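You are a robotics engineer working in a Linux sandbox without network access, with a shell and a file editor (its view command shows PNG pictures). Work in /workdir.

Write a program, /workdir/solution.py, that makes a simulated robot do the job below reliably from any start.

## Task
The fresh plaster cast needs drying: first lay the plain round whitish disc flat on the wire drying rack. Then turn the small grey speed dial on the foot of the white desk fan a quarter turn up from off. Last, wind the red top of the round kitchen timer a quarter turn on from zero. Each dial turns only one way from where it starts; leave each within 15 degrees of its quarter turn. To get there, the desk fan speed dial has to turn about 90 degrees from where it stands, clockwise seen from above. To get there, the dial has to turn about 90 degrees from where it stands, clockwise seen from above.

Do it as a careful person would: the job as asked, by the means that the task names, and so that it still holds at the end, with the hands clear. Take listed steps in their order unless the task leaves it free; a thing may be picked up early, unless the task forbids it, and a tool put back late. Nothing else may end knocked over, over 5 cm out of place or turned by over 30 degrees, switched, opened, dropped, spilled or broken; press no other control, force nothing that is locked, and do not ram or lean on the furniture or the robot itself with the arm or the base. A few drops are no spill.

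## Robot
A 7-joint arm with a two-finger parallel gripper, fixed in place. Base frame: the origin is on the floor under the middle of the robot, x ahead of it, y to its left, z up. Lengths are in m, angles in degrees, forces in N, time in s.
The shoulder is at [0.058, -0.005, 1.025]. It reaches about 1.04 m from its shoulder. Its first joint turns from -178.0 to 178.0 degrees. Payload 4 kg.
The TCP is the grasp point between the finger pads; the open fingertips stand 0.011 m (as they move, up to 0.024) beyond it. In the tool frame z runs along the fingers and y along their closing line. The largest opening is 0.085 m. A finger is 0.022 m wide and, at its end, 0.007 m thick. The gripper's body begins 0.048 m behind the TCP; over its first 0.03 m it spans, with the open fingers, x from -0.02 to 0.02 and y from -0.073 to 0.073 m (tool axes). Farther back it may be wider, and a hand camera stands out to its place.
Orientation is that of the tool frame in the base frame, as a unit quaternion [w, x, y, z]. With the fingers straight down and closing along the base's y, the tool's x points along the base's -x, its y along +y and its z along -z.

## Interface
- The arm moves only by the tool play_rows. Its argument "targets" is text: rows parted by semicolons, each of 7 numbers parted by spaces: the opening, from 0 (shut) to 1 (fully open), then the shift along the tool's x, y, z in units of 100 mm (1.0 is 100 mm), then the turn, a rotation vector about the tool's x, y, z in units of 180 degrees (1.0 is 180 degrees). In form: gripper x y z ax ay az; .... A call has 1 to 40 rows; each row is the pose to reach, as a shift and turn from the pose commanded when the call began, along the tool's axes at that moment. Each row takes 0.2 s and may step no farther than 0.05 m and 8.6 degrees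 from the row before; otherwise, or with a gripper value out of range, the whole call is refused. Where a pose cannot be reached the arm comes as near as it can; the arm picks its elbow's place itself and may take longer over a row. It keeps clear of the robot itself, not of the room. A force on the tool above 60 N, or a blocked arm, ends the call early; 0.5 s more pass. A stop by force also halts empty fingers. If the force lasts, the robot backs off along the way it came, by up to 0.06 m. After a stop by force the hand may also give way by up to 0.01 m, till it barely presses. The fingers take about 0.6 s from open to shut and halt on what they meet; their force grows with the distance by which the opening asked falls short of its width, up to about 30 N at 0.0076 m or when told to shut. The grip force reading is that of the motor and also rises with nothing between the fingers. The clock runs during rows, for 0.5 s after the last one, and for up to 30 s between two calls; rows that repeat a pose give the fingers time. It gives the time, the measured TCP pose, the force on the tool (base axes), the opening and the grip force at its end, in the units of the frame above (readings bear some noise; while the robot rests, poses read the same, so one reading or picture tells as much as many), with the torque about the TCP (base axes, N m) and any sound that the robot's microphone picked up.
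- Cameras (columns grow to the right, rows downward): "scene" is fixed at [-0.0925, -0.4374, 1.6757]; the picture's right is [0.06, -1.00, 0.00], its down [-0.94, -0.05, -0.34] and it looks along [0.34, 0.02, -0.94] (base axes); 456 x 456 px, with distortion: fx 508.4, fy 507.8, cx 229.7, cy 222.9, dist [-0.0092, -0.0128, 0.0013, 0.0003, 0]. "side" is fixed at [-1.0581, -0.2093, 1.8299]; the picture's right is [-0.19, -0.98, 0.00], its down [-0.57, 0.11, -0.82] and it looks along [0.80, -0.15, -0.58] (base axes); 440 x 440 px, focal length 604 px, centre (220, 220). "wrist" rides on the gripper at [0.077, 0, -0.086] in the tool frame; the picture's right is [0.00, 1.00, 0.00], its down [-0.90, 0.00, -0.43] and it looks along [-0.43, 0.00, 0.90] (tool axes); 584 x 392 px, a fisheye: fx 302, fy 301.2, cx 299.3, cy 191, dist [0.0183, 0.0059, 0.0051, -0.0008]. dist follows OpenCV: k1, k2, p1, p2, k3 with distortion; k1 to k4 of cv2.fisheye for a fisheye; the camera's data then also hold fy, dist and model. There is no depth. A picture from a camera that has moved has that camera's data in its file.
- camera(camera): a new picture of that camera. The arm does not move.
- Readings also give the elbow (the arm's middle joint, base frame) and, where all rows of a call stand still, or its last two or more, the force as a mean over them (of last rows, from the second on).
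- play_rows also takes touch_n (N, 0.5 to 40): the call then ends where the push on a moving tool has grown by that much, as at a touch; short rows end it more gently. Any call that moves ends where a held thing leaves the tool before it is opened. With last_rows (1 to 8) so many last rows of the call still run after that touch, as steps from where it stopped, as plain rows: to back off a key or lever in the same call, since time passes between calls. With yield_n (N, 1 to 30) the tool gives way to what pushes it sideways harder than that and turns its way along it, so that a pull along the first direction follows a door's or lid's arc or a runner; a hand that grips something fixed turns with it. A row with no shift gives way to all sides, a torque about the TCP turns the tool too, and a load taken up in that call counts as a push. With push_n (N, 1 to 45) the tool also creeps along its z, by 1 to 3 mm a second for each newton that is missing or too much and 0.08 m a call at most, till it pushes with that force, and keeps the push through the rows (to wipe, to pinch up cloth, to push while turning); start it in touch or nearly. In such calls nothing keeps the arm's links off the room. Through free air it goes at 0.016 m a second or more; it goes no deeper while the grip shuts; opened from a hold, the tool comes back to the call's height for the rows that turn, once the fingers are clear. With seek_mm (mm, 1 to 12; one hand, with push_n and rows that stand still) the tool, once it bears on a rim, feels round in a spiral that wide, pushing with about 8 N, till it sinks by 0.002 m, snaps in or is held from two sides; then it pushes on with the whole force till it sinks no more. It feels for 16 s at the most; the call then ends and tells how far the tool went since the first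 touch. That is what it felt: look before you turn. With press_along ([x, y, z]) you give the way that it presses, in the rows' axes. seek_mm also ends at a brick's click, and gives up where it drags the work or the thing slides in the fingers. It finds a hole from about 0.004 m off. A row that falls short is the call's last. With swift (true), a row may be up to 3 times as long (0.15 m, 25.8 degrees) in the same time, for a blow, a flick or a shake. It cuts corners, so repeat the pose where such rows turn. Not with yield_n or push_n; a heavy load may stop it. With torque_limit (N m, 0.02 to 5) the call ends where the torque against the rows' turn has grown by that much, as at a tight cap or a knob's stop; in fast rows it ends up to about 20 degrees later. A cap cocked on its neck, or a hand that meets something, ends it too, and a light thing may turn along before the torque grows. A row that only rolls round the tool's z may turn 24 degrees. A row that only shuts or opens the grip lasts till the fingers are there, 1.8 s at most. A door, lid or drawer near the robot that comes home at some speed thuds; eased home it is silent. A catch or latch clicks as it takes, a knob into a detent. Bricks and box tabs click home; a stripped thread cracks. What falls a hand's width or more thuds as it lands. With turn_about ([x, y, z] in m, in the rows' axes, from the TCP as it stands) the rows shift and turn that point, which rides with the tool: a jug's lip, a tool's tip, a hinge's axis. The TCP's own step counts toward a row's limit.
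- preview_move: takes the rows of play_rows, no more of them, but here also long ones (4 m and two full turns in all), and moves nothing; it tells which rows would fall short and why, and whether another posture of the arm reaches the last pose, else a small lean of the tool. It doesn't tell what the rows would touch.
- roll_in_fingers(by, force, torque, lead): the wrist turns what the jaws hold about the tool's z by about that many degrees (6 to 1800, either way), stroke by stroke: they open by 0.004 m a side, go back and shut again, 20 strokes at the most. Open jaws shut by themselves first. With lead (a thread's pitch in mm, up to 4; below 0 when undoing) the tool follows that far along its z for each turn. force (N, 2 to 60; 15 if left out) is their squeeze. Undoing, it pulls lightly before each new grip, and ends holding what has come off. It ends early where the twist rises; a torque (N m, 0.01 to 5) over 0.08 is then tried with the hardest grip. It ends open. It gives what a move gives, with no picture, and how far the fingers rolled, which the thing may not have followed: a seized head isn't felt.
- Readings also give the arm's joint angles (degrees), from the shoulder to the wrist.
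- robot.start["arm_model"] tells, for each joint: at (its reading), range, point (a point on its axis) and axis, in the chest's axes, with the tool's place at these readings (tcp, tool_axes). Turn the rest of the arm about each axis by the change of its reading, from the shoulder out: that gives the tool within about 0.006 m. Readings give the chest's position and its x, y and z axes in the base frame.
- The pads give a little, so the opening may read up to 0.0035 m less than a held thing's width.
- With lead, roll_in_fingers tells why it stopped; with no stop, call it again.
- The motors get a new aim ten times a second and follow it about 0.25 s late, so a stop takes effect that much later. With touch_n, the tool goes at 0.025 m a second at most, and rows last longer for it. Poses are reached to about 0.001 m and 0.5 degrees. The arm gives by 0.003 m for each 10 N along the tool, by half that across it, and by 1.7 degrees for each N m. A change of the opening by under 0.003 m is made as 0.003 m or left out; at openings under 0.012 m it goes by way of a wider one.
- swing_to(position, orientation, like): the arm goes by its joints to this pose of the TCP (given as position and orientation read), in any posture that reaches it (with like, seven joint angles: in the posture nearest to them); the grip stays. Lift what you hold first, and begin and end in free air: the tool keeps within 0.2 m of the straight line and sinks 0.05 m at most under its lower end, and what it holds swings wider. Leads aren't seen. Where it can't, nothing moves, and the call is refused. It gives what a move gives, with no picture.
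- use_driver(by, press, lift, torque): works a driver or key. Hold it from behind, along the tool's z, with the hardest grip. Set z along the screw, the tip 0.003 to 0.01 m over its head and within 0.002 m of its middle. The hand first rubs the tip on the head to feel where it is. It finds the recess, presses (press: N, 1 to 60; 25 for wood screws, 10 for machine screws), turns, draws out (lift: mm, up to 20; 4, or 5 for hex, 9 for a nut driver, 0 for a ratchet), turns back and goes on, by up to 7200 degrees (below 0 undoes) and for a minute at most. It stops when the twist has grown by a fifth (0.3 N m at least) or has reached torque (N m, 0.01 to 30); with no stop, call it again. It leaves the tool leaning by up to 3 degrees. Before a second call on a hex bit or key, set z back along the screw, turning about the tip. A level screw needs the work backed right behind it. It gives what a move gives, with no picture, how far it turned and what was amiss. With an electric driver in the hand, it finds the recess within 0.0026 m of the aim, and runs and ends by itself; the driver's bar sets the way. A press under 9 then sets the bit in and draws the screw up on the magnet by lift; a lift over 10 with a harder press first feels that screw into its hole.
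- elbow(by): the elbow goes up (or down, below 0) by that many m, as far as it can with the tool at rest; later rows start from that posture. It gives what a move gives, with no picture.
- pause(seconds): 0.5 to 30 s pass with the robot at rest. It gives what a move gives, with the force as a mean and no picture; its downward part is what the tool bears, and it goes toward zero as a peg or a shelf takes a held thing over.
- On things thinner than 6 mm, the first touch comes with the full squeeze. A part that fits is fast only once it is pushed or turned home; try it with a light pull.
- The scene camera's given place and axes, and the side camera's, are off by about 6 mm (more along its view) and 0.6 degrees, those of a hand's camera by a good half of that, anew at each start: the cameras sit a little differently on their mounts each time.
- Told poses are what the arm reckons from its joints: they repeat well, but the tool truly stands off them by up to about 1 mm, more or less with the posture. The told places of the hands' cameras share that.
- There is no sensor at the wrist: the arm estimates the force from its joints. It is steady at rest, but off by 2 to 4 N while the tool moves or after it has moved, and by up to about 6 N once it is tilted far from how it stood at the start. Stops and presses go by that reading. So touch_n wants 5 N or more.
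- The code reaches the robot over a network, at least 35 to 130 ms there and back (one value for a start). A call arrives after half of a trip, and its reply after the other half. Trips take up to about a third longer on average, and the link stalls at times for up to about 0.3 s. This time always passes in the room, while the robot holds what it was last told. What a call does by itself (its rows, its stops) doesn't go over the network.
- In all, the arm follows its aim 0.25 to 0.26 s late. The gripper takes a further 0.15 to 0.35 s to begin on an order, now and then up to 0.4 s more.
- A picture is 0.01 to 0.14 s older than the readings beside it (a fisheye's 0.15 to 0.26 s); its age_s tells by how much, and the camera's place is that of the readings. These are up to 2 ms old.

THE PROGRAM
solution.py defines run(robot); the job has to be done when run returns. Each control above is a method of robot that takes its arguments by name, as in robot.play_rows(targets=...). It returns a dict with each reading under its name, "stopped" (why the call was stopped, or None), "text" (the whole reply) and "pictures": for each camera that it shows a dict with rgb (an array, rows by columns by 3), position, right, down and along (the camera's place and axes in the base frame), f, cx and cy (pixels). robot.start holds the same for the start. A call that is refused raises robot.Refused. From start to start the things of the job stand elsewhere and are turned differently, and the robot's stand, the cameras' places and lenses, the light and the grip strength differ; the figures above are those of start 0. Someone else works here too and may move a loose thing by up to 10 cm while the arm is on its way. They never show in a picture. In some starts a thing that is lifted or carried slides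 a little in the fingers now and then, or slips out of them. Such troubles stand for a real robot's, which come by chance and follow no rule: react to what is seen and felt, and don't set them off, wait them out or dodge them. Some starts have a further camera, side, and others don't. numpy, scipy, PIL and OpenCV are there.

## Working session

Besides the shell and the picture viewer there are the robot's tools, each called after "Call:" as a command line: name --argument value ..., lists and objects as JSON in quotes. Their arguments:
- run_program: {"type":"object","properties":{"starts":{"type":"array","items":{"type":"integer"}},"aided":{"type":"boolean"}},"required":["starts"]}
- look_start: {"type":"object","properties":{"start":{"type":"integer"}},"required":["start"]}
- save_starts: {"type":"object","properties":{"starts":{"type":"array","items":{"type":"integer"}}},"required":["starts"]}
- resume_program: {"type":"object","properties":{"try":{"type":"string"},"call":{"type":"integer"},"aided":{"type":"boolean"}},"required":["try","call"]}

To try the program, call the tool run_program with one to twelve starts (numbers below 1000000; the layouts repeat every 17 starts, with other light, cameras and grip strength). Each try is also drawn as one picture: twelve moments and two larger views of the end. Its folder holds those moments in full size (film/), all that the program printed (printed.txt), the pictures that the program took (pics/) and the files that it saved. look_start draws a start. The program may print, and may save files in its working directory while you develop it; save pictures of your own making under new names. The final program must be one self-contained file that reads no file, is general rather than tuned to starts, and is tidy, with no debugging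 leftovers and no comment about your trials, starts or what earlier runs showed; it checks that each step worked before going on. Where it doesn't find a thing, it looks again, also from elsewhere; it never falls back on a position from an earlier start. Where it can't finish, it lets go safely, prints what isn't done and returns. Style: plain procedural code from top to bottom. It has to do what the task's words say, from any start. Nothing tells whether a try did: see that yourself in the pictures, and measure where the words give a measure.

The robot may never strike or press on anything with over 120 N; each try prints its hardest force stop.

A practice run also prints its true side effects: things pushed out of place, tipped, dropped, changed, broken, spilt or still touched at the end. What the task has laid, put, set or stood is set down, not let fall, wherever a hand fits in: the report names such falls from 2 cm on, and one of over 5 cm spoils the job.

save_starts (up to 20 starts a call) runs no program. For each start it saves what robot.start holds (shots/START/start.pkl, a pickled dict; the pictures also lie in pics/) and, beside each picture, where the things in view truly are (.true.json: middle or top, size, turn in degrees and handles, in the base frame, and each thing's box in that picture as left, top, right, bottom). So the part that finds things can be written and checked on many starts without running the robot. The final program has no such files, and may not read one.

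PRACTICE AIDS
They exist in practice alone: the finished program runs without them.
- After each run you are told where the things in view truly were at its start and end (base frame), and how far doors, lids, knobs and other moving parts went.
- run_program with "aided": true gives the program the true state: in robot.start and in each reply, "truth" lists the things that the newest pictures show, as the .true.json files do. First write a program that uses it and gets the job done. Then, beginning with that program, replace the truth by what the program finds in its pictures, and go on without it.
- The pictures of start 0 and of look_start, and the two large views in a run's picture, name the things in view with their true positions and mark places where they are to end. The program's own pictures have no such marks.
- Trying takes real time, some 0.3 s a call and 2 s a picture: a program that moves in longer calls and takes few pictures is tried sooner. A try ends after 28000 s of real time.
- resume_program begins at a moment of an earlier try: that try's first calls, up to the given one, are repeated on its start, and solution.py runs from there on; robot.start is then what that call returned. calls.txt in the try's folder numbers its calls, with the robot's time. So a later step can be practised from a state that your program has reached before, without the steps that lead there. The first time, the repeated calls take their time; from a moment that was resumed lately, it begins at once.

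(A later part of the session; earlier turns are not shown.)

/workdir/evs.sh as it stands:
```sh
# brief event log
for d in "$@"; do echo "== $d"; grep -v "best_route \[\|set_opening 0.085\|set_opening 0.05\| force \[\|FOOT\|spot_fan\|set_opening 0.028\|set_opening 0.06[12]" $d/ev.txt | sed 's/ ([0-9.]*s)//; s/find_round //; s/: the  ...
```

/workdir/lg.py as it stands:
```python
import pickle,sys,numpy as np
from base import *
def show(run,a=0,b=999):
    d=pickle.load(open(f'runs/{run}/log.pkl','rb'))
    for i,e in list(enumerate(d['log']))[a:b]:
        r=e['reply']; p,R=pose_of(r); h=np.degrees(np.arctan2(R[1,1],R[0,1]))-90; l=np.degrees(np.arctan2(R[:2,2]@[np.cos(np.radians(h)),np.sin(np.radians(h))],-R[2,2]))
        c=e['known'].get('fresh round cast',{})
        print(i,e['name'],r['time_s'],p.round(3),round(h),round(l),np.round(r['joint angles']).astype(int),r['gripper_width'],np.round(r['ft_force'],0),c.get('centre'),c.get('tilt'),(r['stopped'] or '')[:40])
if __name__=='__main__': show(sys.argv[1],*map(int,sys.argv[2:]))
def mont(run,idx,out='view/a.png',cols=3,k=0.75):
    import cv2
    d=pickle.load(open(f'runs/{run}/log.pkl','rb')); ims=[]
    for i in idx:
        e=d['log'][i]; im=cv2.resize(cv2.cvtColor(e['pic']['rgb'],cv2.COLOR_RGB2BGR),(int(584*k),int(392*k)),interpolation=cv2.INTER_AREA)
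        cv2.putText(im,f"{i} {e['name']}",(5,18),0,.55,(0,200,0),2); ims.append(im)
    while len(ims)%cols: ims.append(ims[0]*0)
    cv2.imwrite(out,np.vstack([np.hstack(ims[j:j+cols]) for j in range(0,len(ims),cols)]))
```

Call:
run_program --starts '[17,18,19,20,21,23,24,25,27,32,33]' --aided true

```text
start 17: the program ran to its end; ended at 207 s after 123 calls; force stops 0; side effects: none; picture: runs/016_start17/film.png
truly, at the start (base frame, m): fresh round cast middle [0.185, -0.663, 0.748], turned -173.0 degrees; drying rack top [0.095, -0.435, 0.771], turned 0.0 degrees; desk fan speed dial middle [0.243, -0.485, 0.781], turned to 0.0 degrees (shut 0.0, open 120.0); dial middle [-0.014, -0.63, 0.788], turned to 0.0 degrees (shut 0.0, open 355.0); desk fan vanes middle [0.258, -0.485, 1.006], turned to -0.0 degrees (shut 0.0, open 360.0); desk fan head middle [0.33, -0.485, 1.006], turned to 0.0 degrees (shut 0.0, open 25.0); drying rack middle [0.095, -0.434, 0.756], turned 0.0 degrees; alginate jar lid middle [-0.1, -0.405, 0.842], turned 0.0 degrees; desk fan middle [0.305, -0.485, 0.876], turned 0.0 degrees; desk fan plug middle [0.476, -0.6, 0.9], turned -90.0 degrees; alginate jar middle [-0.1, -0.405, 0.792], turned 0.0 degrees; powder spoon middle [-0.065, -0.525, 0.749], turned 4.0 degrees; square mould middle [0.055, -0.66, 0.755], turned 8.0 degrees; kitchen timer middle [-0.014, -0.63, 0.757], turned 0.0 degrees
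truly, at the end (base frame, m): fresh round cast middle [0.093, -0.404, 0.779], turned -147.0 degrees; drying rack top [0.095, -0.435, 0.771], turned 0.0 degrees; desk fan speed dial middle [0.243, -0.485, 0.781], turned to 89.7 degrees (shut 0.0, open 120.0); dial middle [-0.014, -0.632, 0.788], turned to 87.4 degrees (shut 0.0, open 355.0); desk fan vanes middle [0.258, -0.485, 1.006], turned to 22248.5 degrees (shut 0.0, open 360.0); drying rack middle [0.095, -0.434, 0.756], turned 0.0 degrees; alginate jar lid middle [-0.1, -0.405, 0.842], turned 0.0 degrees; desk fan head middle [0.33, -0.485, 1.006], turned to 0.2 degrees (shut 0.0, open 25.0); alginate jar middle [-0.1, -0.405, 0.792], turned 0.0 degrees; powder spoon middle [-0.065, -0.525, 0.749], turned 4.0 degrees; desk fan middle [0.305, -0.485, 0.876], turned 0.0 degrees; kitchen timer middle [-0.014, -0.632, 0.757], turned -2.0 degrees; plaster jar lid middle [-0.215, -0.405, 0.842], turned 0.0 degrees; square mould middle [0.055, -0.66, 0.755], turned 8.0 degrees; mixing stick middle [-0.206, -0.512, 0.811], turned 0.0 degrees; plaster jar middle [-0.215, -0.405, 0.792], turned 0.0 degrees
truly, parts that move: desk fan speed dial turns from 0 (shut) to 120 (open) degrees: 0 at the start, 0 to 89.7 on the way, 89.7 at the end; dial turns from 0 (shut) to 355 (open) degrees: 0 at the start, 0 to 89 on the way, 87.4 at the end; desk fan vanes turns from 0 (shut) to 360 (open) degrees: -0 at the start, -0 to 22248.5 on the way, 22248.5 at the end; desk fan head turns from 0 (shut) to 25 (open) degrees: 0 at the start, 0 to 0.2 on the way, 0.2 at the end; vibrator plate slides from 0 (shut) to 3 (open) mm: -0 at the start, -0 to -0 on the way, -0 at the end; kitchen scale tare button slides from 0 (shut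) to 2 (open) mm: -0 at the start, -0 to -0 on the way, -0 at the end

start 18: the program ran to its end; ended at 265 s after 150 calls; force stops 0; side effects: none; picture: runs/016_start18/film.png
truly, at the start (base frame, m): fresh round cast middle [0.631, -0.397, 0.748], turned 4.0 degrees; drying rack top [0.375, -0.311, 0.771], turned 45.0 degrees; desk fan speed dial middle [0.515, -0.242, 0.781], turned to 0.0 degrees (shut 0.0, open 120.0); dial middle [0.436, -0.526, 0.788], turned to 0.0 degrees (shut 0.0, open 355.0); desk fan vanes middle [0.526, -0.231, 1.006], turned to -0.0 degrees (shut 0.0, open 360.0); alginate jar lid middle [0.216, -0.428, 0.842], turned 45.0 degrees; desk fan head middle [0.576, -0.181, 1.006], turned to 0.0 degrees (shut 0.0, open 25.0); drying rack middle [0.374, -0.311, 0.756], turned 45.0 degrees; alginate jar middle [0.216, -0.428, 0.792], turned 45.0 degrees; plaster jar lid middle [0.134, -0.509, 0.842], turned 45.0 degrees; powder spoon middle [0.325, -0.488, 0.749], turned 49.0 degrees; plaster jar middle [0.134, -0.509, 0.792], turned 45.0 degrees; mixing stick middle [0.216, -0.579, 0.811], turned 45.0 degrees
truly, at the end (base frame, m): fresh round cast middle [0.352, -0.289, 0.779], turned 64.0 degrees; drying rack top [0.375, -0.311, 0.771], turned 45.0 degrees; desk fan speed dial middle [0.514, -0.242, 0.781], turned to 89.3 degrees (shut 0.0, open 120.0); dial middle [0.438, -0.528, 0.788], turned to 86.9 degrees (shut 0.0, open 355.0); desk fan vanes middle [0.525, -0.231, 1.006], turned to 22349.1 degrees (shut 0.0, open 360.0); drying rack middle [0.374, -0.311, 0.756], turned 45.0 degrees; desk fan head middle [0.576, -0.181, 1.006], turned to 0.2 degrees (shut 0.0, open 25.0); alginate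 jar lid middle [0.216, -0.428, 0.842], turned 45.0 degrees; powder spoon middle [0.325, -0.488, 0.749], turned 49.0 degrees; alginate jar middle [0.216, -0.428, 0.792], turned 45.0 degrees; desk fan middle [0.558, -0.198, 0.876], turned 45.0 degrees; kitchen timer middle [0.438, -0.528, 0.757], turned 43.0 degrees; square mould middle [0.506, -0.499, 0.755], turned 53.0 degrees; plaster jar lid middle [0.134, -0.509, 0.842], turned 45.0 degrees; mixing stick middle [0.216, -0.579, 0.811], turned 45.0 degrees; mixing stick middle [0.232, -0.595, 0.811], turned 45.0 degrees
truly, parts that move: desk fan speed dial turns from 0 (shut) to 120 (open) degrees: 0 at the start, 0 to 89.3 on the way, 89.3 at the end; dial turns from 0 (shut) to 355 (open) degrees: 0 at the start, 0 to 88.9 on the way, 86.9 at the end; desk fan vanes turns from 0 (shut) to 360 (open) degrees: -0 at the start, -0 to 22349.1 on the way, 22349.1 at the end; desk fan head turns from 0 (shut) to 25 (open) degrees: 0 at the start, 0 to 0.2 on the way, 0.2 at the end; vibrator plate slides from 0 (shut) to 3 (open) mm: -0 at the start, -0 to -0 on the way, -0 at the end; kitchen scale tare button slides from 0 (shut) to 2 (open) mm: -0 at the start, -0 to -0 on the way, -0 at the end

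start 19: the program ran to its end; ended at 278 s after 169 calls; force stops 0; side effects: none; picture: runs/016_start19/film.png
truly, at the start (base frame, m): fresh round cast middle [0.175, -0.697, 0.748], turned 82.0 degrees; drying rack top [0.095, -0.485, 0.771], turned 0.0 degrees; desk fan speed dial middle [0.243, -0.535, 0.781], turned to 0.0 degrees (shut 0.0, open 120.0); dial middle [-0.014, -0.68, 0.788], turned to 0.0 degrees (shut 0.0, open 355.0); alginate jar lid middle [-0.1, -0.455, 0.842], turned 0.0 degrees; plaster jar lid middle [-0.215, -0.455, 0.842], turned 0.0 degrees; alginate jar middle [-0.1, -0.455, 0.792], turned 0.0 degrees; plaster jar middle [-0.215, -0.455, 0.792], turned 0.0 degrees; mixing stick middle [-0.206, -0.562, 0.811], turned 0.0 degrees; water jug middle [-0.355, -0.48, 0.812], turned -160.0 degrees; mixing stick middle [-0.206, -0.585, 0.811], turned 0.0 degrees; mixing stick middle [-0.206, -0.608, 0.811], turned 0.0 degrees; stick pot middle [-0.22, -0.585, 0.782], turned 0.0 degrees; drying rack middle [0.095, -0.484, 0.756], turned 0.0 degrees; powder spoon middle [-0.065, -0.575, 0.749], turned 4.0 degrees
truly, at the end (base frame, m): fresh round cast middle [0.097, -0.455, 0.779], turned 82.0 degrees; drying rack top [0.095, -0.485, 0.771], turned 0.0 degrees; desk fan speed dial middle [0.243, -0.535, 0.781], turned to 91.0 degrees (shut 0.0, open 120.0); dial middle [-0.015, -0.688, 0.788], turned to 80.6 degrees (shut 0.0, open 355.0); desk fan vanes middle [0.258, -0.535, 1.006], turned to 21843.4 degrees (shut 0.0, open 360.0); drying rack middle [0.095, -0.484, 0.756], turned 0.0 degrees; alginate jar lid middle [-0.1, -0.455, 0.842], turned 0.0 degrees; desk fan head middle [0.33, -0.535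, 1.006], turned to 0.2 degrees (shut 0.0, open 25.0); alginate jar middle [-0.1, -0.455, 0.792], turned 0.0 degrees; powder spoon middle [-0.065, -0.575, 0.749], turned 4.0 degrees; desk fan middle [0.305, -0.535, 0.876], turned 0.0 degrees; plaster jar lid middle [-0.215, -0.455, 0.842], turned 0.0 degrees; kitchen timer middle [-0.015, -0.688, 0.757], turned -10.0 degrees; square mould middle [0.055, -0.71, 0.755], turned 8.0 degrees; mixing stick middle [-0.206, -0.562, 0.811], turned 0.0 degrees; mixing stick middle [-0.206, -0.585, 0.811], turned 0.0 degrees
truly, parts that move: desk fan speed dial turns from 0 (shut) to 120 (open) degrees: 0 at the start, 0 to 91 on the way, 91 at the end; dial turns from 0 (shut) to 355 (open) degrees: 0 at the start, 0 to 83.5 on the way, 80.6 at the end; desk fan vanes turns from 0 (shut) to 360 (open) degrees: -0 at the start, -0 to 21843.4 on the way, 21843.4 at the end; desk fan head turns from 0 (shut) to 25 (open) degrees: 0 at the start, 0 to 0.2 on the way, 0.2 at the end; kitchen scale tare button slides from 0 (shut) to 2 (open) mm: -0 at the start, -0 to -0 on the way, -0 at the end; vibrator plate slides from 0 (shut) to 3 (open) mm: -0 at the start, -0 to -0 on the way, -0 at the end

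start 20: the program ran to its end; ended at 255 s after 152 calls; force stops 0; side effects: none; picture: runs/016_start20/film.png
truly, at the start (base frame, m): fresh round cast middle [0.65, -0.412, 0.748], turned -28.0 degrees; drying rack top [0.41, -0.346, 0.771], turned 45.0 degrees; desk fan speed dial middle [0.55, -0.277, 0.781], turned to 0.0 degrees (shut 0.0, open 120.0); dial middle [0.471, -0.561, 0.788], turned to 0.0 degrees (shut 0.0, open 355.0); desk fan head middle [0.611, -0.216, 1.006], turned to 0.0 degrees (shut 0.0, open 25.0); desk fan vanes middle [0.561, -0.266, 1.006], turned to -0.0 degrees (shut 0.0, open 360.0); desk fan middle [0.594, -0.233, 0.876], turned 45.0 degrees; desk fan plug middle [0.796, -0.194, 0.9], turned -45.0 degrees; drying rack middle [0.41, -0.346, 0.756], turned 45.0 degrees
truly, at the end (base frame, m): fresh round cast middle [0.39, -0.323, 0.779], turned -29.0 degrees; drying rack top [0.41, -0.346, 0.771], turned 45.0 degrees; desk fan speed dial middle [0.55, -0.277, 0.781], turned to 91.4 degrees (shut 0.0, open 120.0); dial middle [0.472, -0.562, 0.788], turned to 88.0 degrees (shut 0.0, open 355.0); desk fan vanes middle [0.561, -0.267, 1.006], turned to 22449.1 degrees (shut 0.0, open 360.0); drying rack middle [0.41, -0.346, 0.756], turned 45.0 degrees; alginate jar lid middle [0.251, -0.463, 0.842], turned 45.0 degrees; desk fan head middle [0.612, -0.216, 1.006], turned to 0.2 degrees (shut 0.0, open 25.0); alginate jar middle [0.251, -0.463, 0.792], turned 45.0 degrees; powder spoon middle [0.361, -0.523, 0.749], turned 49.0 degrees; desk fan middle [0.594, -0.233, 0.876], turned 45.0 degrees; kitchen timer middle [0.472, -0.562, 0.757], turned 44.0 degrees; plaster jar lid middle [0.17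, -0.544, 0.842], turned 45.0 degrees; square mould middle [0.541, -0.534, 0.755], turned 53.0 degrees; mixing stick middle [0.251, -0.614, 0.811], turned 45.0 degrees; plaster jar middle [0.17, -0.544, 0.792], turned 45.0 degrees
truly, parts that move: desk fan speed dial turns from 0 (shut) to 120 (open) degrees: 0 at the start, 0 to 91.4 on the way, 91.4 at the end; dial turns from 0 (shut) to 355 (open) degrees: 0 at the start, 0 to 90.1 on the way, 88 at the end; desk fan head turns from 0 (shut) to 25 (open) degrees: 0 at the start, 0 to 0.2 on the way, 0.2 at the end; desk fan vanes turns from 0 (shut) to 360 (open) degrees: -0 at the start, -0 to 22449.1 on the way, 22449.1 at the end; vibrator plate slides from 0 (shut) to 3 (open) mm: -0 at the start, -0 to -0 on the way, -0 at the end; kitchen scale tare button slides from 0 (shut) to 2 (open) mm: -0 at the start, -0 to -0 on the way, -0 at the end

start 21: the program ran to its end; ended at 214 s after 129 calls; force stops 0; side effects: none; picture: runs/016_start21/film.png
truly, at the start (base frame, m): fresh round cast middle [0.19, -0.733, 0.748], turned 63.0 degrees; drying rack top [0.095, -0.485, 0.771], turned 0.0 degrees; desk fan speed dial middle [0.243, -0.535, 0.781], turned to 0.0 degrees (shut 0.0, open 120.0); dial middle [-0.014, -0.68, 0.788], turned to 0.0 degrees (shut 0.0, open 355.0); alginate jar lid middle [-0.1, -0.455, 0.842], turned 0.0 degrees; desk fan vanes middle [0.258, -0.535, 1.006], turned to -0.0 degrees (shut 0.0, open 360.0); alginate jar middle [-0.1, -0.455, 0.792], turned 0.0 degrees; plaster jar lid middle [-0.215, -0.455, 0.842], turned 0.0 degrees; drying rack middle [0.095, -0.484, 0.756], turned 0.0 degrees; desk fan head middle [0.33, -0.535, 1.006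], turned to 0.0 degrees (shut 0.0, open 25.0); plaster jar middle [-0.215, -0.455, 0.792], turned 0.0 degrees; mixing stick middle [-0.206, -0.562, 0.811], turned 0.0 degrees; powder spoon middle [-0.065, -0.575, 0.749], turned 4.0 degrees; mixing stick middle [-0.206, -0.585, 0.811], turned 0.0 degrees; mixing stick middle [-0.206, -0.608, 0.811], turned 0.0 degrees; stick pot middle [-0.22, -0.585, 0.782], turned 0.0 degrees
truly, at the end (base frame, m): fresh round cast middle [0.094, -0.454, 0.779], turned 78.0 degrees; drying rack top [0.095, -0.485, 0.771], turned 0.0 degrees; desk fan speed dial middle [0.243, -0.535, 0.781], turned to 89.8 degrees (shut 0.0, open 120.0); dial middle [-0.014, -0.682, 0.788], turned to 88.8 degrees (shut 0.0, open 355.0); desk fan vanes middle [0.258, -0.535, 1.006], turned to 21135.6 degrees (shut 0.0, open 360.0); drying rack middle [0.095, -0.484, 0.756], turned 0.0 degrees; alginate jar lid middle [-0.1, -0.455, 0.842], turned 0.0 degrees; desk fan head middle [0.33, -0.535, 1.006], turned to 0.2 degrees (shut 0.0, open 25.0); alginate jar middle [-0.1, -0.455, 0.792], turned 0.0 degrees; powder spoon middle [-0.065, -0.575, 0.749], turned 4.0 degrees; desk fan middle [0.305, -0.535, 0.876], turned 0.0 degrees; kitchen timer middle [-0.014, -0.682, 0.757], turned -1.0 degrees; plaster jar lid middle [-0.215, -0.455, 0.842], turned 0.0 degrees; square mould middle [0.055, -0.71, 0.755], turned 8.0 degrees; mixing stick middle [-0.206, -0.562, 0.811], turned 0.0 degrees; plaster jar middle [-0.215, -0.455, 0.792], turned 0.0 degrees
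truly, parts that move: desk fan speed dial turns from 0 (shut) to 120 (open) degrees: 0 at the start, 0 to 89.9 on the way, 89.8 at the end; dial turns from 0 (shut) to 355 (open) degrees: 0 at the start, 0 to 90.2 on the way, 88.8 at the end; desk fan vanes turns from 0 (shut) to 360 (open) degrees: -0 at the start, -0 to 21135.6 on the way, 21135.6 at the end; desk fan head turns from 0 (shut) to 25 (open) degrees: 0 at the start, 0 to 0.2 on the way, 0.2 at the end; kitchen scale tare button slides from 0 (shut) to 2 (open) mm: -0 at the start, -0 to -0 on the way, -0 at the end; vibrator plate slides from 0 (shut) to 3 (open) mm: -0 at the start, -0 to -0 on the way, -0 at the end

start 23: the program ran to its end; ended at 241 s after 138 calls; force stops 0; side effects: none; picture: runs/016_start23/film.png
truly, at the start (base frame, m): fresh round cast middle [0.679, -0.374, 0.748], turned -87.0 degrees; drying rack top [0.375, -0.311, 0.771], turned 45.0 degrees; desk fan speed dial middle [0.515, -0.242, 0.781], turned to 0.0 degrees (shut 0.0, open 120.0); dial middle [0.436, -0.526, 0.788], turned to 0.0 degrees (shut 0.0, open 355.0); desk fan head middle [0.576, -0.181, 1.006], turned to 0.0 degrees (shut 0.0, open 25.0); desk fan vanes middle [0.525, -0.231, 1.006], turned to -0.0 degrees (shut 0.0, open 360.0); desk fan middle [0.559, -0.198, 0.876], turned 45.0 degrees; desk fan plug middle [0.761, -0.158, 0.9], turned -45.0 degrees; desk fan cord middle [0.721, -0.158, 0.777]
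truly, at the end (base frame, m): fresh round cast middle [0.352, -0.29, 0.779], turned -12.0 degrees; drying rack top [0.375, -0.311, 0.771], turned 45.0 degrees; desk fan speed dial middle [0.515, -0.242, 0.781], turned to 90.7 degrees (shut 0.0, open 120.0); dial middle [0.439, -0.53, 0.788], turned to 88.3 degrees (shut 0.0, open 355.0); desk fan vanes middle [0.526, -0.231, 1.006], turned to 24777.1 degrees (shut 0.0, open 360.0); drying rack middle [0.374, -0.311, 0.756], turned 45.0 degrees; alginate jar lid middle [0.216, -0.428, 0.842], turned 45.0 degrees; desk fan head middle [0.576, -0.181, 1.006], turned to 0.2 degrees (shut 0.0, open 25.0); alginate jar middle [0.216, -0.428, 0.792], turned 45.0 degrees; desk fan middle [0.559, -0.198, 0.876], turned 45.0 degrees; powder spoon middle [0.325, -0.488, 0.749], turned 49.0 degrees; plaster jar lid middle [0.134, -0.509, 0.842], turned 45.0 degrees; kitchen timer middle [0.439, -0.53, 0.757], turned 44.0 degrees; plaster jar middle [0.134, -0.509, 0.792], turned 45.0 degrees; square mould middle [0.505, -0.499, 0.755], turned 53.0 degrees; mixing stick middle [0.216, -0.579, 0.811], turned 45.0 degrees
truly, parts that move: desk fan speed dial turns from 0 (shut) to 120 (open) degrees: 0 at the start, 0 to 90.7 on the way, 90.7 at the end; dial turns from 0 (shut) to 355 (open) degrees: 0 at the start, 0 to 90.6 on the way, 88.3 at the end; desk fan head turns from 0 (shut) to 25 (open) degrees: 0 at the start, 0 to 0.2 on the way, 0.2 at the end; desk fan vanes turns from 0 (shut) to 360 (open) degrees: -0 at the start, -0 to 24777.1 on the way, 24777.1 at the end; vibrator plate slides from 0 (shut) to 3 (open) mm: -0 at the start, -0 to -0 on the way, -0 at the end; kitchen scale tare button slides from 0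 (shut) to 2 (open) mm: -0 at the start, -0 to -0 on the way, -0 at the end

start 24: the program ran to its end; ended at 224 s after 145 calls; force stops 0; side effects: none; picture: runs/016_start24/film.png
truly, at the start (base frame, m): fresh round cast middle [0.085, -0.575, 0.748], turned 0.0 degrees; drying rack top [0.095, -0.435, 0.771], turned 0.0 degrees; desk fan speed dial middle [0.243, -0.485, 0.781], turned to 0.0 degrees (shut 0.0, open 120.0); dial middle [0.163, -0.658, 0.788], turned to 0.0 degrees (shut 0.0, open 355.0); desk fan head middle [0.33, -0.485, 1.006], turned to 0.0 degrees (shut 0.0, open 25.0); desk fan vanes middle [0.258, -0.485, 1.006], turned to -0.0 degrees (shut 0.0, open 360.0); desk fan middle [0.305, -0.485, 0.876], turned 0.0 degrees; desk fan plug middle [0.476, -0.6, 0.9], turned -90.0 degrees; drying rack middle [0.095, -0.434, 0.756], turned 0.0 degrees; desk fan cord middle [0.448, -0.572, 0.777]
truly, at the end (base frame, m): fresh round cast middle [0.094, -0.404, 0.779], turned -4.0 degrees; drying rack top [0.095, -0.435, 0.771], turned 0.0 degrees; desk fan speed dial middle [0.243, -0.485, 0.781], turned to 89.5 degrees (shut 0.0, open 120.0); dial middle [0.163, -0.66, 0.788], turned to 88.2 degrees (shut 0.0, open 355.0); desk fan vanes middle [0.258, -0.485, 1.006], turned to 21237.0 degrees (shut 0.0, open 360.0); drying rack middle [0.095, -0.434, 0.756], turned 0.0 degrees; alginate jar lid middle [-0.1, -0.405, 0.842], turned 0.0 degrees; desk fan head middle [0.33, -0.485, 1.006], turned to 0.2 degrees (shut 0.0, open 25.0); alginate jar middle [-0.1, -0.405, 0.792], turned 0.0 degrees; powder spoon middle [-0.065, -0.525, 0.749], turned 4.0 degrees; desk fan middle [0.305, -0.485, 0.876], turned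 0.0 degrees; plaster jar lid middle [-0.215, -0.405, 0.842], turned 0.0 degrees; square mould middle [0.055, -0.66, 0.755], turned 8.0 degrees; kitchen timer middle [0.163, -0.66, 0.757], turned -10.0 degrees; mixing stick middle [-0.206, -0.512, 0.811], turned 0.0 degrees; plaster jar middle [-0.215, -0.405, 0.792], turned 0.0 degrees
truly, parts that move: desk fan speed dial turns from 0 (shut) to 120 (open) degrees: 0 at the start, 0 to 89.5 on the way, 89.5 at the end; dial turns from 0 (shut) to 355 (open) degrees: 0 at the start, 0 to 90.2 on the way, 88.2 at the end; desk fan head turns from 0 (shut) to 25 (open) degrees: 0 at the start, 0 to 0.2 on the way, 0.2 at the end; desk fan vanes turns from 0 (shut) to 360 (open) degrees: -0 at the start, -0 to 21237 on the way, 21237 at the end; kitchen scale tare button slides from 0 (shut) to 2 (open) mm: -0 at the start, -0 to -0 on the way, -0 at the end; vibrator plate slides from 0 (shut) to 3 (open) mm: -0 at the start, -0 to -0 on the way, -0 at the end

start 25: the program ran to its end; ended at 243 s after 149 calls; force stops 0; side effects: none; picture: runs/016_start25/film.png
truly, at the start (base frame, m): fresh round cast middle [0.186, -0.677, 0.748], turned -128.0 degrees; drying rack top [0.095, -0.435, 0.771], turned 0.0 degrees; desk fan speed dial middle [0.243, -0.485, 0.781], turned to 0.0 degrees (shut 0.0, open 120.0); dial middle [-0.014, -0.63, 0.788], turned to 0.0 degrees (shut 0.0, open 355.0); plaster jar lid middle [-0.215, -0.405, 0.842], turned 0.0 degrees; alginate jar lid middle [-0.1, -0.405, 0.842], turned 0.0 degrees; plaster jar middle [-0.215, -0.405, 0.792], turned 0.0 degrees; alginate jar middle [-0.1, -0.405, 0.792], turned 0.0 degrees; mixing stick middle [-0.206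, -0.512, 0.811], turned 0.0 degrees; water jug middle [-0.355, -0.43, 0.812], turned -160.0 degrees; mixing stick middle [-0.206, -0.535, 0.811], turned 0.0 degrees; mixing stick middle [-0.206, -0.558, 0.811], turned 0.0 degrees; stick pot middle [-0.22, -0.535, 0.782], turned 0.0 degrees; powder spoon middle [-0.065, -0.525, 0.749], turned 4.0 degrees; mixing cup middle [-0.35, -0.575, 0.79], turned 0.0 degrees
truly, at the end (base frame, m): fresh round cast middle [0.096, -0.405, 0.779], turned -126.0 degrees; drying rack top [0.095, -0.435, 0.771], turned 0.0 degrees; desk fan speed dial middle [0.243, -0.485, 0.781], turned to 89.9 degrees (shut 0.0, open 120.0); dial middle [-0.014, -0.63, 0.788], turned to 89.1 degrees (shut 0.0, open 355.0); desk fan vanes middle [0.258, -0.485, 1.006], turned to 22146.0 degrees (shut 0.0, open 360.0); drying rack middle [0.095, -0.434, 0.756], turned 0.0 degrees; alginate jar lid middle [-0.1, -0.405, 0.842], turned 0.0 degrees; desk fan head middle [0.33, -0.485, 1.006], turned to 0.2 degrees (shut 0.0, open 25.0); alginate jar middle [-0.1, -0.405, 0.792], turned 0.0 degrees; powder spoon middle [-0.065, -0.525, 0.749], turned 4.0 degrees; desk fan middle [0.305, -0.485, 0.876], turned 0.0 degrees; kitchen timer middle [-0.014, -0.63, 0.757], turned -1.0 degrees; plaster jar lid middle [-0.215, -0.405, 0.842], turned 0.0 degrees; square mould middle [0.055, -0.66, 0.755], turned 8.0 degrees; mixing stick middle [-0.206, -0.512, 0.811], turned 0.0 degrees; plaster jar middle [-0.215, -0.405, 0.792], turned 0.0 degrees
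truly, parts that move: desk fan speed dial turns from 0 (shut) to 120 (open) degrees: 0 at the start, 0 to 89.9 on the way, 89.9 at the end; dial turns from 0 (shut) to 355 (open) degrees: 0 at the start, 0 to 90.3 on the way, 89.1 at the end; desk fan vanes turns from 0 (shut) to 360 (open) degrees: -0 at the start, -0 to 22146 on the way, 22146 at the end; desk fan head turns from 0 (shut) to 25 (open) degrees: 0 at the start, 0 to 0.2 on the way, 0.2 at the end; vibrator plate slides from 0 (shut) to 3 (open) mm: -0 at the start, -0 to -0 on the way, -0 at the end; kitchen scale tare button slides from 0 (shut) to 2 (open) mm: -0 at the start, -0 to -0 on the way, -0 at the end

start 27: the program ran to its end; ended at 203 s after 121 calls; force stops 0; side effects: none; picture: runs/016_start27/film.png
truly, at the start (base frame, m): fresh round cast middle [0.263, -0.65, 0.748], turned -17.0 degrees; drying rack top [0.145, -0.435, 0.771], turned 0.0 degrees; desk fan speed dial middle [0.293, -0.485, 0.781], turned to 0.0 degrees (shut 0.0, open 120.0); dial middle [0.036, -0.63, 0.788], turned to 0.0 degrees (shut 0.0, open 355.0); alginate jar lid middle [-0.05, -0.405, 0.842], turned 0.0 degrees; plaster jar lid middle [-0.165, -0.405, 0.842], turned 0.0 degrees; mixing stick middle [-0.156, -0.512, 0.811], turned 0.0 degrees; mixing stick middle [-0.156, -0.535, 0.811], turned 0.0 degrees; mixing stick middle [-0.156, -0.558, 0.811], turned 0.0 degrees; alginate jar middle [-0.05, -0.405, 0.792], turned 0.0 degrees; plaster jar middle [-0.165, -0.405, 0.792], turned 0.0 degrees; stick pot middle [-0.17, -0.535, 0.782], turned 0.0 degrees; water jug middle [-0.305, -0.43, 0.812], turned -160.0 degrees; powder spoon middle [-0.015, -0.525, 0.749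], turned 4.0 degrees; kitchen timer middle [0.036, -0.63, 0.757], turned 0.0 degrees; mixing cup middle [-0.3, -0.575, 0.79], turned 0.0 degrees
truly, at the end (base frame, m): fresh round cast middle [0.146, -0.404, 0.779], turned 13.0 degrees; drying rack top [0.145, -0.435, 0.771], turned 0.0 degrees; desk fan speed dial middle [0.293, -0.485, 0.781], turned to 90.2 degrees (shut 0.0, open 120.0); dial middle [0.036, -0.631, 0.788], turned to 89.0 degrees (shut 0.0, open 355.0); desk fan vanes middle [0.308, -0.485, 1.006], turned to 22853.9 degrees (shut 0.0, open 360.0); drying rack middle [0.145, -0.434, 0.756], turned 0.0 degrees; alginate jar lid middle [-0.05, -0.405, 0.842], turned 0.0 degrees; desk fan head middle [0.38, -0.485, 1.006], turned to 0.2 degrees (shut 0.0, open 25.0); alginate jar middle [-0.05, -0.405, 0.792], turned 0.0 degrees; powder spoon middle [-0.015, -0.525, 0.749], turned 4.0 degrees; desk fan middle [0.355, -0.485, 0.876], turned 0.0 degrees; kitchen timer middle [0.036, -0.631, 0.757], turned 0.0 degrees; plaster jar lid middle [-0.165, -0.405, 0.842], turned 0.0 degrees; square mould middle [0.105, -0.66, 0.755], turned 8.0 degrees; mixing stick middle [-0.156, -0.512, 0.811], turned 0.0 degrees; plaster jar middle [-0.165, -0.405, 0.792], turned 0.0 degrees
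truly, parts that move: desk fan speed dial turns from 0 (shut) to 120 (open) degrees: 0 at the start, 0 to 90.2 on the way, 90.2 at the end; dial turns from 0 (shut) to 355 (open) degrees: 0 at the start, 0 to 90.4 on the way, 89 at the end; desk fan vanes turns from 0 (shut) to 360 (open) degrees: -0 at the start, -0 to 22853.9 on the way, 22853.9 at the end; desk fan head turns from 0 (shut) to 25 (open) degrees: 0 at the start, 0 to 0.2 on the way, 0.2 at the end; vibrator plate slides from 0 (shut) to 3 (open) mm: -0 at the start, -0 to -0 on the way, -0 at the end; kitchen scale tare button slides from 0 (shut) to 2 (open) mm: -0 at the start, -0 to -0 on the way, -0 at the end

start 32: the program ran to its end; ended at 228 s after 129 calls; force stops 0; side effects: none; picture: runs/016_start32/film.png
truly, at the start (base frame, m): fresh round cast middle [0.576, -0.433, 0.748], turned -141.0 degrees; drying rack top [0.375, -0.311, 0.771], turned 45.0 degrees; desk fan speed dial middle [0.515, -0.242, 0.781], turned to 0.0 degrees (shut 0.0, open 120.0); dial middle [0.436, -0.526, 0.788], turned to 0.0 degrees (shut 0.0, open 355.0); plaster jar lid middle [0.134, -0.509, 0.842], turned 45.0 degrees; alginate jar lid middle [0.216, -0.428, 0.842], turned 45.0 degrees; plaster jar middle [0.134, -0.509, 0.792], turned 45.0 degrees; alginate jar middle [0.216, -0.428, 0.792], turned 45.0 degrees; water jug middle [0.053, -0.626, 0.812], turned -115.0 degrees; mixing stick middle [0.216, -0.579, 0.811], turned 45.0 degrees; mixing stick middle [0.232, -0.595, 0.811], turned 45.0 degrees; mixing stick middle [0.249, -0.611, 0.811], turned 45.0 degrees; stick pot middle [0.223, -0.605, 0.782], turned 45.0 degrees
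truly, at the end (base frame, m): fresh round cast middle [0.354, -0.29, 0.779], turned -143.0 degrees; drying rack top [0.375, -0.311, 0.771], turned 45.0 degrees; desk fan speed dial middle [0.515, -0.242, 0.781], turned to 90.7 degrees (shut 0.0, open 120.0); dial middle [0.438, -0.526, 0.788], turned to 86.1 degrees (shut 0.0, open 355.0); desk fan vanes middle [0.526, -0.231, 1.006], turned to 23966.9 degrees (shut 0.0, open 360.0); drying rack middle [0.374, -0.311, 0.756], turned 45.0 degrees; desk fan head middle [0.576, -0.181, 1.006], turned to 0.2 degrees (shut 0.0, open 25.0); alginate jar lid middle [0.216, -0.428, 0.842], turned 45.0 degrees; powder spoon middle [0.325, -0.488, 0.749], turned 49.0 degrees; alginate jar middle [0.216, -0.428, 0.792], turned 45.0 degrees; desk fan middle [0.559, -0.198, 0.876], turned 45.0 degrees; kitchen timer middle [0.438, -0.526, 0.757], turned 41.0 degrees; square mould middle [0.506, -0.499, 0.755], turned 53.0 degrees; plaster jar lid middle [0.134, -0.509, 0.842], turned 45.0 degrees; mixing stick middle [0.216, -0.579, 0.811], turned 45.0 degrees; mixing stick middle [0.232, -0.595, 0.811], turned 45.0 degrees
truly, parts that move: desk fan speed dial turns from 0 (shut) to 120 (open) degrees: 0 at the start, 0 to 90.8 on the way, 90.7 at the end; dial turns from 0 (shut) to 355 (open) degrees: 0 at the start, 0 to 87.9 on the way, 86.1 at the end; desk fan vanes turns from 0 (shut) to 360 (open) degrees: -0 at the start, -0 to 23966.9 on the way, 23966.9 at the end; desk fan head turns from 0 (shut) to 25 (open) degrees: 0 at the start, 0 to 0.2 on the way, 0.2 at the end; kitchen scale tare button slides from 0 (shut) to 2 (open) mm: -0 at the start, -0 to -0 on the way, -0 at the end; vibrator plate slides from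 0 (shut) to 3 (open) mm: -0 at the start, -0 to -0 on the way, -0 at the end; vibrator switch turns from -12 (shut) to 12 (open) degrees: -12 at the start, -12 to -12 on the way, -12 at the end; vibrator speed dial turns from -80 (shut) to 80 (open) degrees: -80 at the start, -80 to -80 on the way, -80 at the end

start 33: the program ran to its end; ended at 394 s after 232 calls; force stops 0; side effects: none; picture: runs/016_start33/film.png
truly, at the start (base frame, m): fresh round cast middle [0.085, -0.575, 0.748], turned 0.0 degrees; drying rack top [0.095, -0.435, 0.771], turned 0.0 degrees; desk fan speed dial middle [0.243, -0.485, 0.781], turned to 0.0 degrees (shut 0.0, open 120.0); dial middle [0.15, -0.664, 0.788], turned to 0.0 degrees (shut 0.0, open 355.0); desk fan vanes middle [0.258, -0.485, 1.006], turned to -0.0 degrees (shut 0.0, open 360.0); desk fan head middle [0.33, -0.485, 1.006], turned to 0.0 degrees (shut 0.0, open 25.0); drying rack middle [0.095, -0.434, 0.756], turned 0.0 degrees; alginate jar lid middle [-0.1, -0.405, 0.842], turned 0.0 degrees; desk fan middle [0.305, -0.485, 0.876], turned 0.0 degrees; alginate jar middle [-0.1, -0.405, 0.792], turned 0.0 degrees
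truly, at the end (base frame, m): fresh round cast middle [0.095, -0.405, 0.779], turned -29.0 degrees; drying rack top [0.095, -0.435, 0.771], turned 0.0 degrees; desk fan speed dial middle [0.243, -0.485, 0.781], turned to 90.0 degrees (shut 0.0, open 120.0); dial middle [0.151, -0.667, 0.788], turned to 88.7 degrees (shut 0.0, open 355.0); alginate jar lid middle [-0.1, -0.405, 0.842], turned 0.0 degrees; drying rack middle [0.095, -0.434, 0.756], turned 0.0 degrees; desk fan vanes middle [0.258, -0.485, 1.006], turned to 23815.3 degrees (shut 0.0, open 360.0); alginate jar middle [-0.1, -0.405, 0.792], turned 0.0 degrees; powder spoon middle [-0.065, -0.525, 0.749], turned 4.0 degrees; desk fan head middle [0.33, -0.485, 1.006], turned to 0.2 degrees (shut 0.0, open 25.0); plaster jar lid middle [-0.215, -0.405, 0.842], turned 0.0 degrees; mixing stick middle [-0.206, -0.512, 0.811], turned 0.0 degrees; mixing stick middle [-0.206, -0.535, 0.811], turned 0.0 degrees; square mould middle [0.055, -0.66, 0.755], turned 8.0 degrees; plaster jar middle [-0.215, -0.405, 0.792], turned 0.0 degrees; mixing stick middle [-0.206, -0.558, 0.811], turned 0.0 degrees
truly, parts that move: desk fan speed dial turns from 0 (shut) to 120 (open) degrees: 0 at the start, 0 to 90 on the way, 90 at the end; dial turns from 0 (shut) to 355 (open) degrees: 0 at the start, 0 to 89.9 on the way, 88.7 at the end; desk fan vanes turns from 0 (shut) to 360 (open) degrees: -0 at the start, -0 to 23815.3 on the way, 23815.3 at the end; desk fan head turns from 0 (shut) to 25 (open) degrees: 0 at the start, 0 to 0.2 on the way, 0.2 at the end; kitchen scale tare button slides from 0 (shut) to 2 (open) mm: -0 at the start, -0 to -0 on the way, -0 at the end; vibrator plate slides from 0 (shut)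 to 3 (open) mm: -0 at the start, -0 to -0 on the way, -0 at the end
```

```bash
cd /workdir && tail -n 22 runs/016_start19/ev.txt | cut -c1-140; sh evs.sh runs/016_start33 | grep -v "TIMER 3\|find_rack"; for s in 17 18 19 20 21 23 24 25 27 32; do echo -n "$s: "; grep -c "close_in False" runs/016_start$s/ev.txt | tr '\n' ' '; grep -c "left the tool" runs/016_start$s/ev.txt| tr '\n' ' '; grep -c slide_cast runs/016_start$s/ev.txt| tr '\n' ' '; grep -c "best_route None" runs/016_start$s/ev.txt| tr '\n' ' '; cat runs/016_start$s/printed.txt | head -2; echo; done
```

```text
 22 204.5 best_route [  0.023  -0.681   0.942 189.057  16.   ] (0.8s)
 23 213.2 best_route [ -0.     -0.554   0.986 264.057  30.   ] (0.5s)
 24 217.4 best_route [ -0.049  -0.673   0.942 -20.943  16.   ] (0.4s)
 25 233.1 find_round TIMER 3 0.533 err [-0.4  0. ]  (0.4s)
 25 233.1 best_route [-0.017 -0.715  0.852 84.057 -4.   ] (0.9s)
 26 243.0 find_round TIMER 1 0.592 err [-0.2 -0.5]  (0.0s)
 26 243.0 mark_bearing -97.000 79.000 -7.000 (0.0s)
 26 243.0 best_route [ -0.014  -0.687   0.798 127.057   0.   ] (4.3s)
 27 251.0 find_round TIMER 1 0.500 err [ 0.1 -0.5]  (0.1s)
 28 255.1 find_round TIMER 1 0.558 err [ 0.1 -0.4]  (0.1s)
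 28 257.4 close_in True (14.2s)
 28 259.2 set_opening 0.062 (1.4s)
 28 262.2 force [ 1.  7. 11.]
 28 262.9 force [ 1.  6. 14.]
 28 263.6 force [ 1.  7. 16.]
 28 263.6 press_down None [0.9, 7.4, 16.1] (3.6s)
 28 264.6 force [ 1.  6. 13.]
 28 267.3 set_opening 0.085 (1.5s)
 28 269.2 best_route [-0.018 -0.715  0.852 82.057 -4.   ] (1.0s)
 29 273.2 find_round TIMER 1 0.597 err [ 0.5 -0.8]  (0.0s)
 29 273.2 mark_bearing -100.000 81.000 -10.000 (0.0s)
 29 273.2 best_route [ 0.096 -0.458  0.984 82.057  2.   ] (0.1s)
== runs/016_start33
  2   9.1 KNOB 1 0.522 err [-0.9 -0.4] 
  2   9.1 CAST 1 0.465 err [-2.4  0.1  0. ] tilt 0/0
  2   9.1 CAST 1 0.466 err [-5.9  3.3  0. ] tilt 0/0
  2   9.1 TIMER 1 0.570 err [-0.3 -0.4] 
  2   9.1 TIMER 1 0.557 err [-11.    4.7] 
  8  44.3 CAST 3 0.539 err [-0.4  0.   0. ] tilt 0/0
  8  44.3 CAST 3 0.285 err [ 28.4 161.7  31. ] tilt 0/0
  8  44.3 CAST 3 0.551 err [-0.  -0.1 -1. ] tilt 2/0
  8  44.3 lies_on_rack False
  9  54.6 CAST 1 0.511 err [-0.1 -0.8  0. ] tilt 0/0
 10  59.1 CAST 1 0.470 err [-0.  -0.3  0. ] tilt 0/0
 10  60.4 close_in False
 13  73.0 CAST 3 0.555 err [ 0. -0.  0.] tilt 0/0
 13  73.0 CAST 3 0.290 err [-86.5 166.6  31. ] tilt 0/0
 13  73.0 CAST 3 0.564 err [ 0.1 -0.1 -0.5] tilt 2/0
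 13  73.0 lies_on_rack False
 14  82.5 CAST 1 0.457 err [ -6.7 129.1   0. ] tilt 0/0
 14  82.5 close_in False
 17  95.2 CAST 3 0.478 err [0.4 1.2 0. ] tilt 0/0
 17  95.2 CAST 3 0.289 err [-20.5 123.2  31. ] tilt 0/0
 17  95.2 CAST 3 0.488 err [0.1 1.6 0.7] tilt 3/0
 17  95.2 lies_on_rack False
 18 105.9 CAST 1 0.469 err [-0.3 -0.3  0. ] tilt 0/0
 19 110.1 CAST 1 0.434 err [ -9.1 133.2   0. ] tilt 0/0
 19 111.4 close_in False
 22 122.9 CAST 3 0.499 err [0.5 0.7 0. ] tilt 0/0
 22 122.9 CAST 3 0.289 err [-23.8 103.5  31. ] tilt 0/0
 22 122.9 CAST 3 0.501 err [-1.5  2.6  2. ] tilt 1/0
 22 122.9 lies_on_rack False
 23 133.0 CAST 1 0.465 err [ -7.3 128.3   0. ] tilt 0/0
 23 133.0 close_in False
 26 145.5 CAST 3 0.475 err [0.1 1.3 0. ] tilt 0/0
 26 145.5 CAST 3 0.282 err [-21.1 123.1  31. ] tilt 0/0
 26 145.5 CAST 3 0.489 err [-0.2  1.9  0.6] tilt 3/0
 26 145.5 lies_on_rack False
 27 156.0 CAST 1 0.475 err [ 0.3 -0.4  0. ] tilt 0/0
 28 160.2 CAST 1 0.449 err [ -8.6 104.6   0. ] tilt 0/0
 28 161.5 close_in False
 31 173.0 CAST 3 0.529 err [0.1 0.8 0. ] tilt 0/0
 31 173.0 CAST 3 0.283 err [-90. 183.  31.] tilt 0/0
 31 173.0 CAST 3 0.526 err [-0.4  1.2  0.8] tilt 1/0
 31 173.0 lies_on_rack False
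 32 183.3 CAST 1 0.418 err [-0.2  0.   0. ] tilt 0/0
 33 187.5 CAST 1 0.461 err [ -4.8 111.    0. ] tilt 0/0
 33 188.8 close_in False
 36 201.4 CAST 3 0.529 err [0.5 0.9 0. ] tilt 0/0
 36 201.4 CAST 3 0.273 err [-20.  107.4  31. ] tilt 0/0
 36 201.4 CAST 3 0.531 err [0.4 1.1 0.1] tilt 2/0
 36 201.4 lies_on_rack False
 37 212.0 CAST 1 0.451 err [-0.2 -0.2  0. ] tilt 0/0
 38 216.2 CAST 1 0.433 err [-7.3 97.1  0. ] tilt 0/0
 38 217.5 close_in False
 41 228.8 CAST 3 0.537 err [0.1 0.9 0. ] tilt 0/0
 41 228.8 CAST 3 0.245 err [241.7  51.5  31. ] tilt 0/0
 41 228.8 CAST 3 0.538 err [-0.5  1.4  0.7] tilt 2/0
 41 228.8 lies_on_rack False
 42 238.3 CAST 1 0.464 err [-0.6  0.1  0. ] tilt 0/0
 43 242.5 CAST 1 0.464 err [-0.2 -0.6  0. ] tilt 0/0
 43 244.8 close_in True
 43 246.6 set_opening 0.070
 43 254.0 STOP stopped in row 10 touch [-1.6, -0.5, 1.4]
 43 254.0 set_down [ 0.094 -0.406  0.792 40.138  9.869]
 46 271.1 CAST 3 0.284 err [-204.4 -156.8  -31. ] tilt 0/0
 46 271.1 CAST 3 0.442 err [-0.9 -0.5  0. ] tilt 0/0
 46 271.1 CAST 3 0.478 err [-0.4 -0.6 -1.1] tilt 2/0
 46 271.1 lies_on_rack True
 47 282.1 KNOB 1 0.416 err [0.6 0.1] 
 47 282.1 pointer_bearing -1.000 0.336 0.000
 48 324.8 KNOB 1 0.444 err [ 0.6 -0.2] 
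 48 324.8 pointer_bearing -90.000 0.199 90.000
 52 355.2 TIMER 1 0.526 err [-0.2 -0.8] 
 52 355.2 mark_bearing -103.000 0.000 -14.000
 53 363.9 TIMER 1 0.459 err [ 0.5 -0.1] 
 54 367.5 TIMER 1 0.530 err [ 0.5 -0.1] 
 54 370.0 close_in True
 54 376.9 press_down None [-2.2, 5.3, 15.8]
 55 389.8 TIMER 1 0.557 err [-0.8  0.1] 
 55 389.8 mark_bearing -104.000 89.100 -14.000
17: 0 0 0 0 
18: 0 0 0 0 
19: 0 0 0 0 
20: 1 0 0 0 
21: 0 0 0 0 
23: 0 0 0 0 
24: 1 0 0 0 
25: 1 0 0 0 
27: 0 0 0 0 
32: 0 0 0 0 
```

```bash
cd /workdir && grep -v "best_route\|set_opening 0.085" runs/016_start19/ev.txt | sed -n '/ 18 /,/ 25 /p' | cut -c1-140; python -c "
import lg; lg.mont('016_start33',[10,14,19,23,28,43])"
```

```text
 18 162.6 find_round TIMER 3 0.538 err [ 0.1 -0.6]  (0.3s)
 19 170.7 find_round TIMER 1 0.589 err [ 0.9 -0.8]  (0.1s)
 19 170.7 mark_bearing -90.000 0.000 0.000 (0.0s)
 20 180.0 find_round TIMER 1 0.400 err [ 1.1 -0.2]  (0.1s)
 21 183.3 find_round TIMER 1 0.316 err [-2.  -0.3]  (0.2s)
 21 185.8 close_in True (11.6s)
 21 187.6 set_opening 0.061 (1.3s)
 21 190.6 force [ 1.  6. 12.]
 21 191.3 force [ 1.  7. 15.]
 21 192.1 force [ 1.  8. 17.]
 21 192.1 press_down None [1.4, 8.0, 17.4] (5.0s)
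 21 196.9 force [ 3.  5. 11.]
 22 204.5 find_round TIMER 1 0.631 err [-0.2 -0.5]  (0.1s)
 22 204.5 mark_bearing -97.000 82.800 -7.000 (0.0s)
 25 233.1 find_round TIMER 3 0.533 err [-0.4  0. ]  (0.4s)
```

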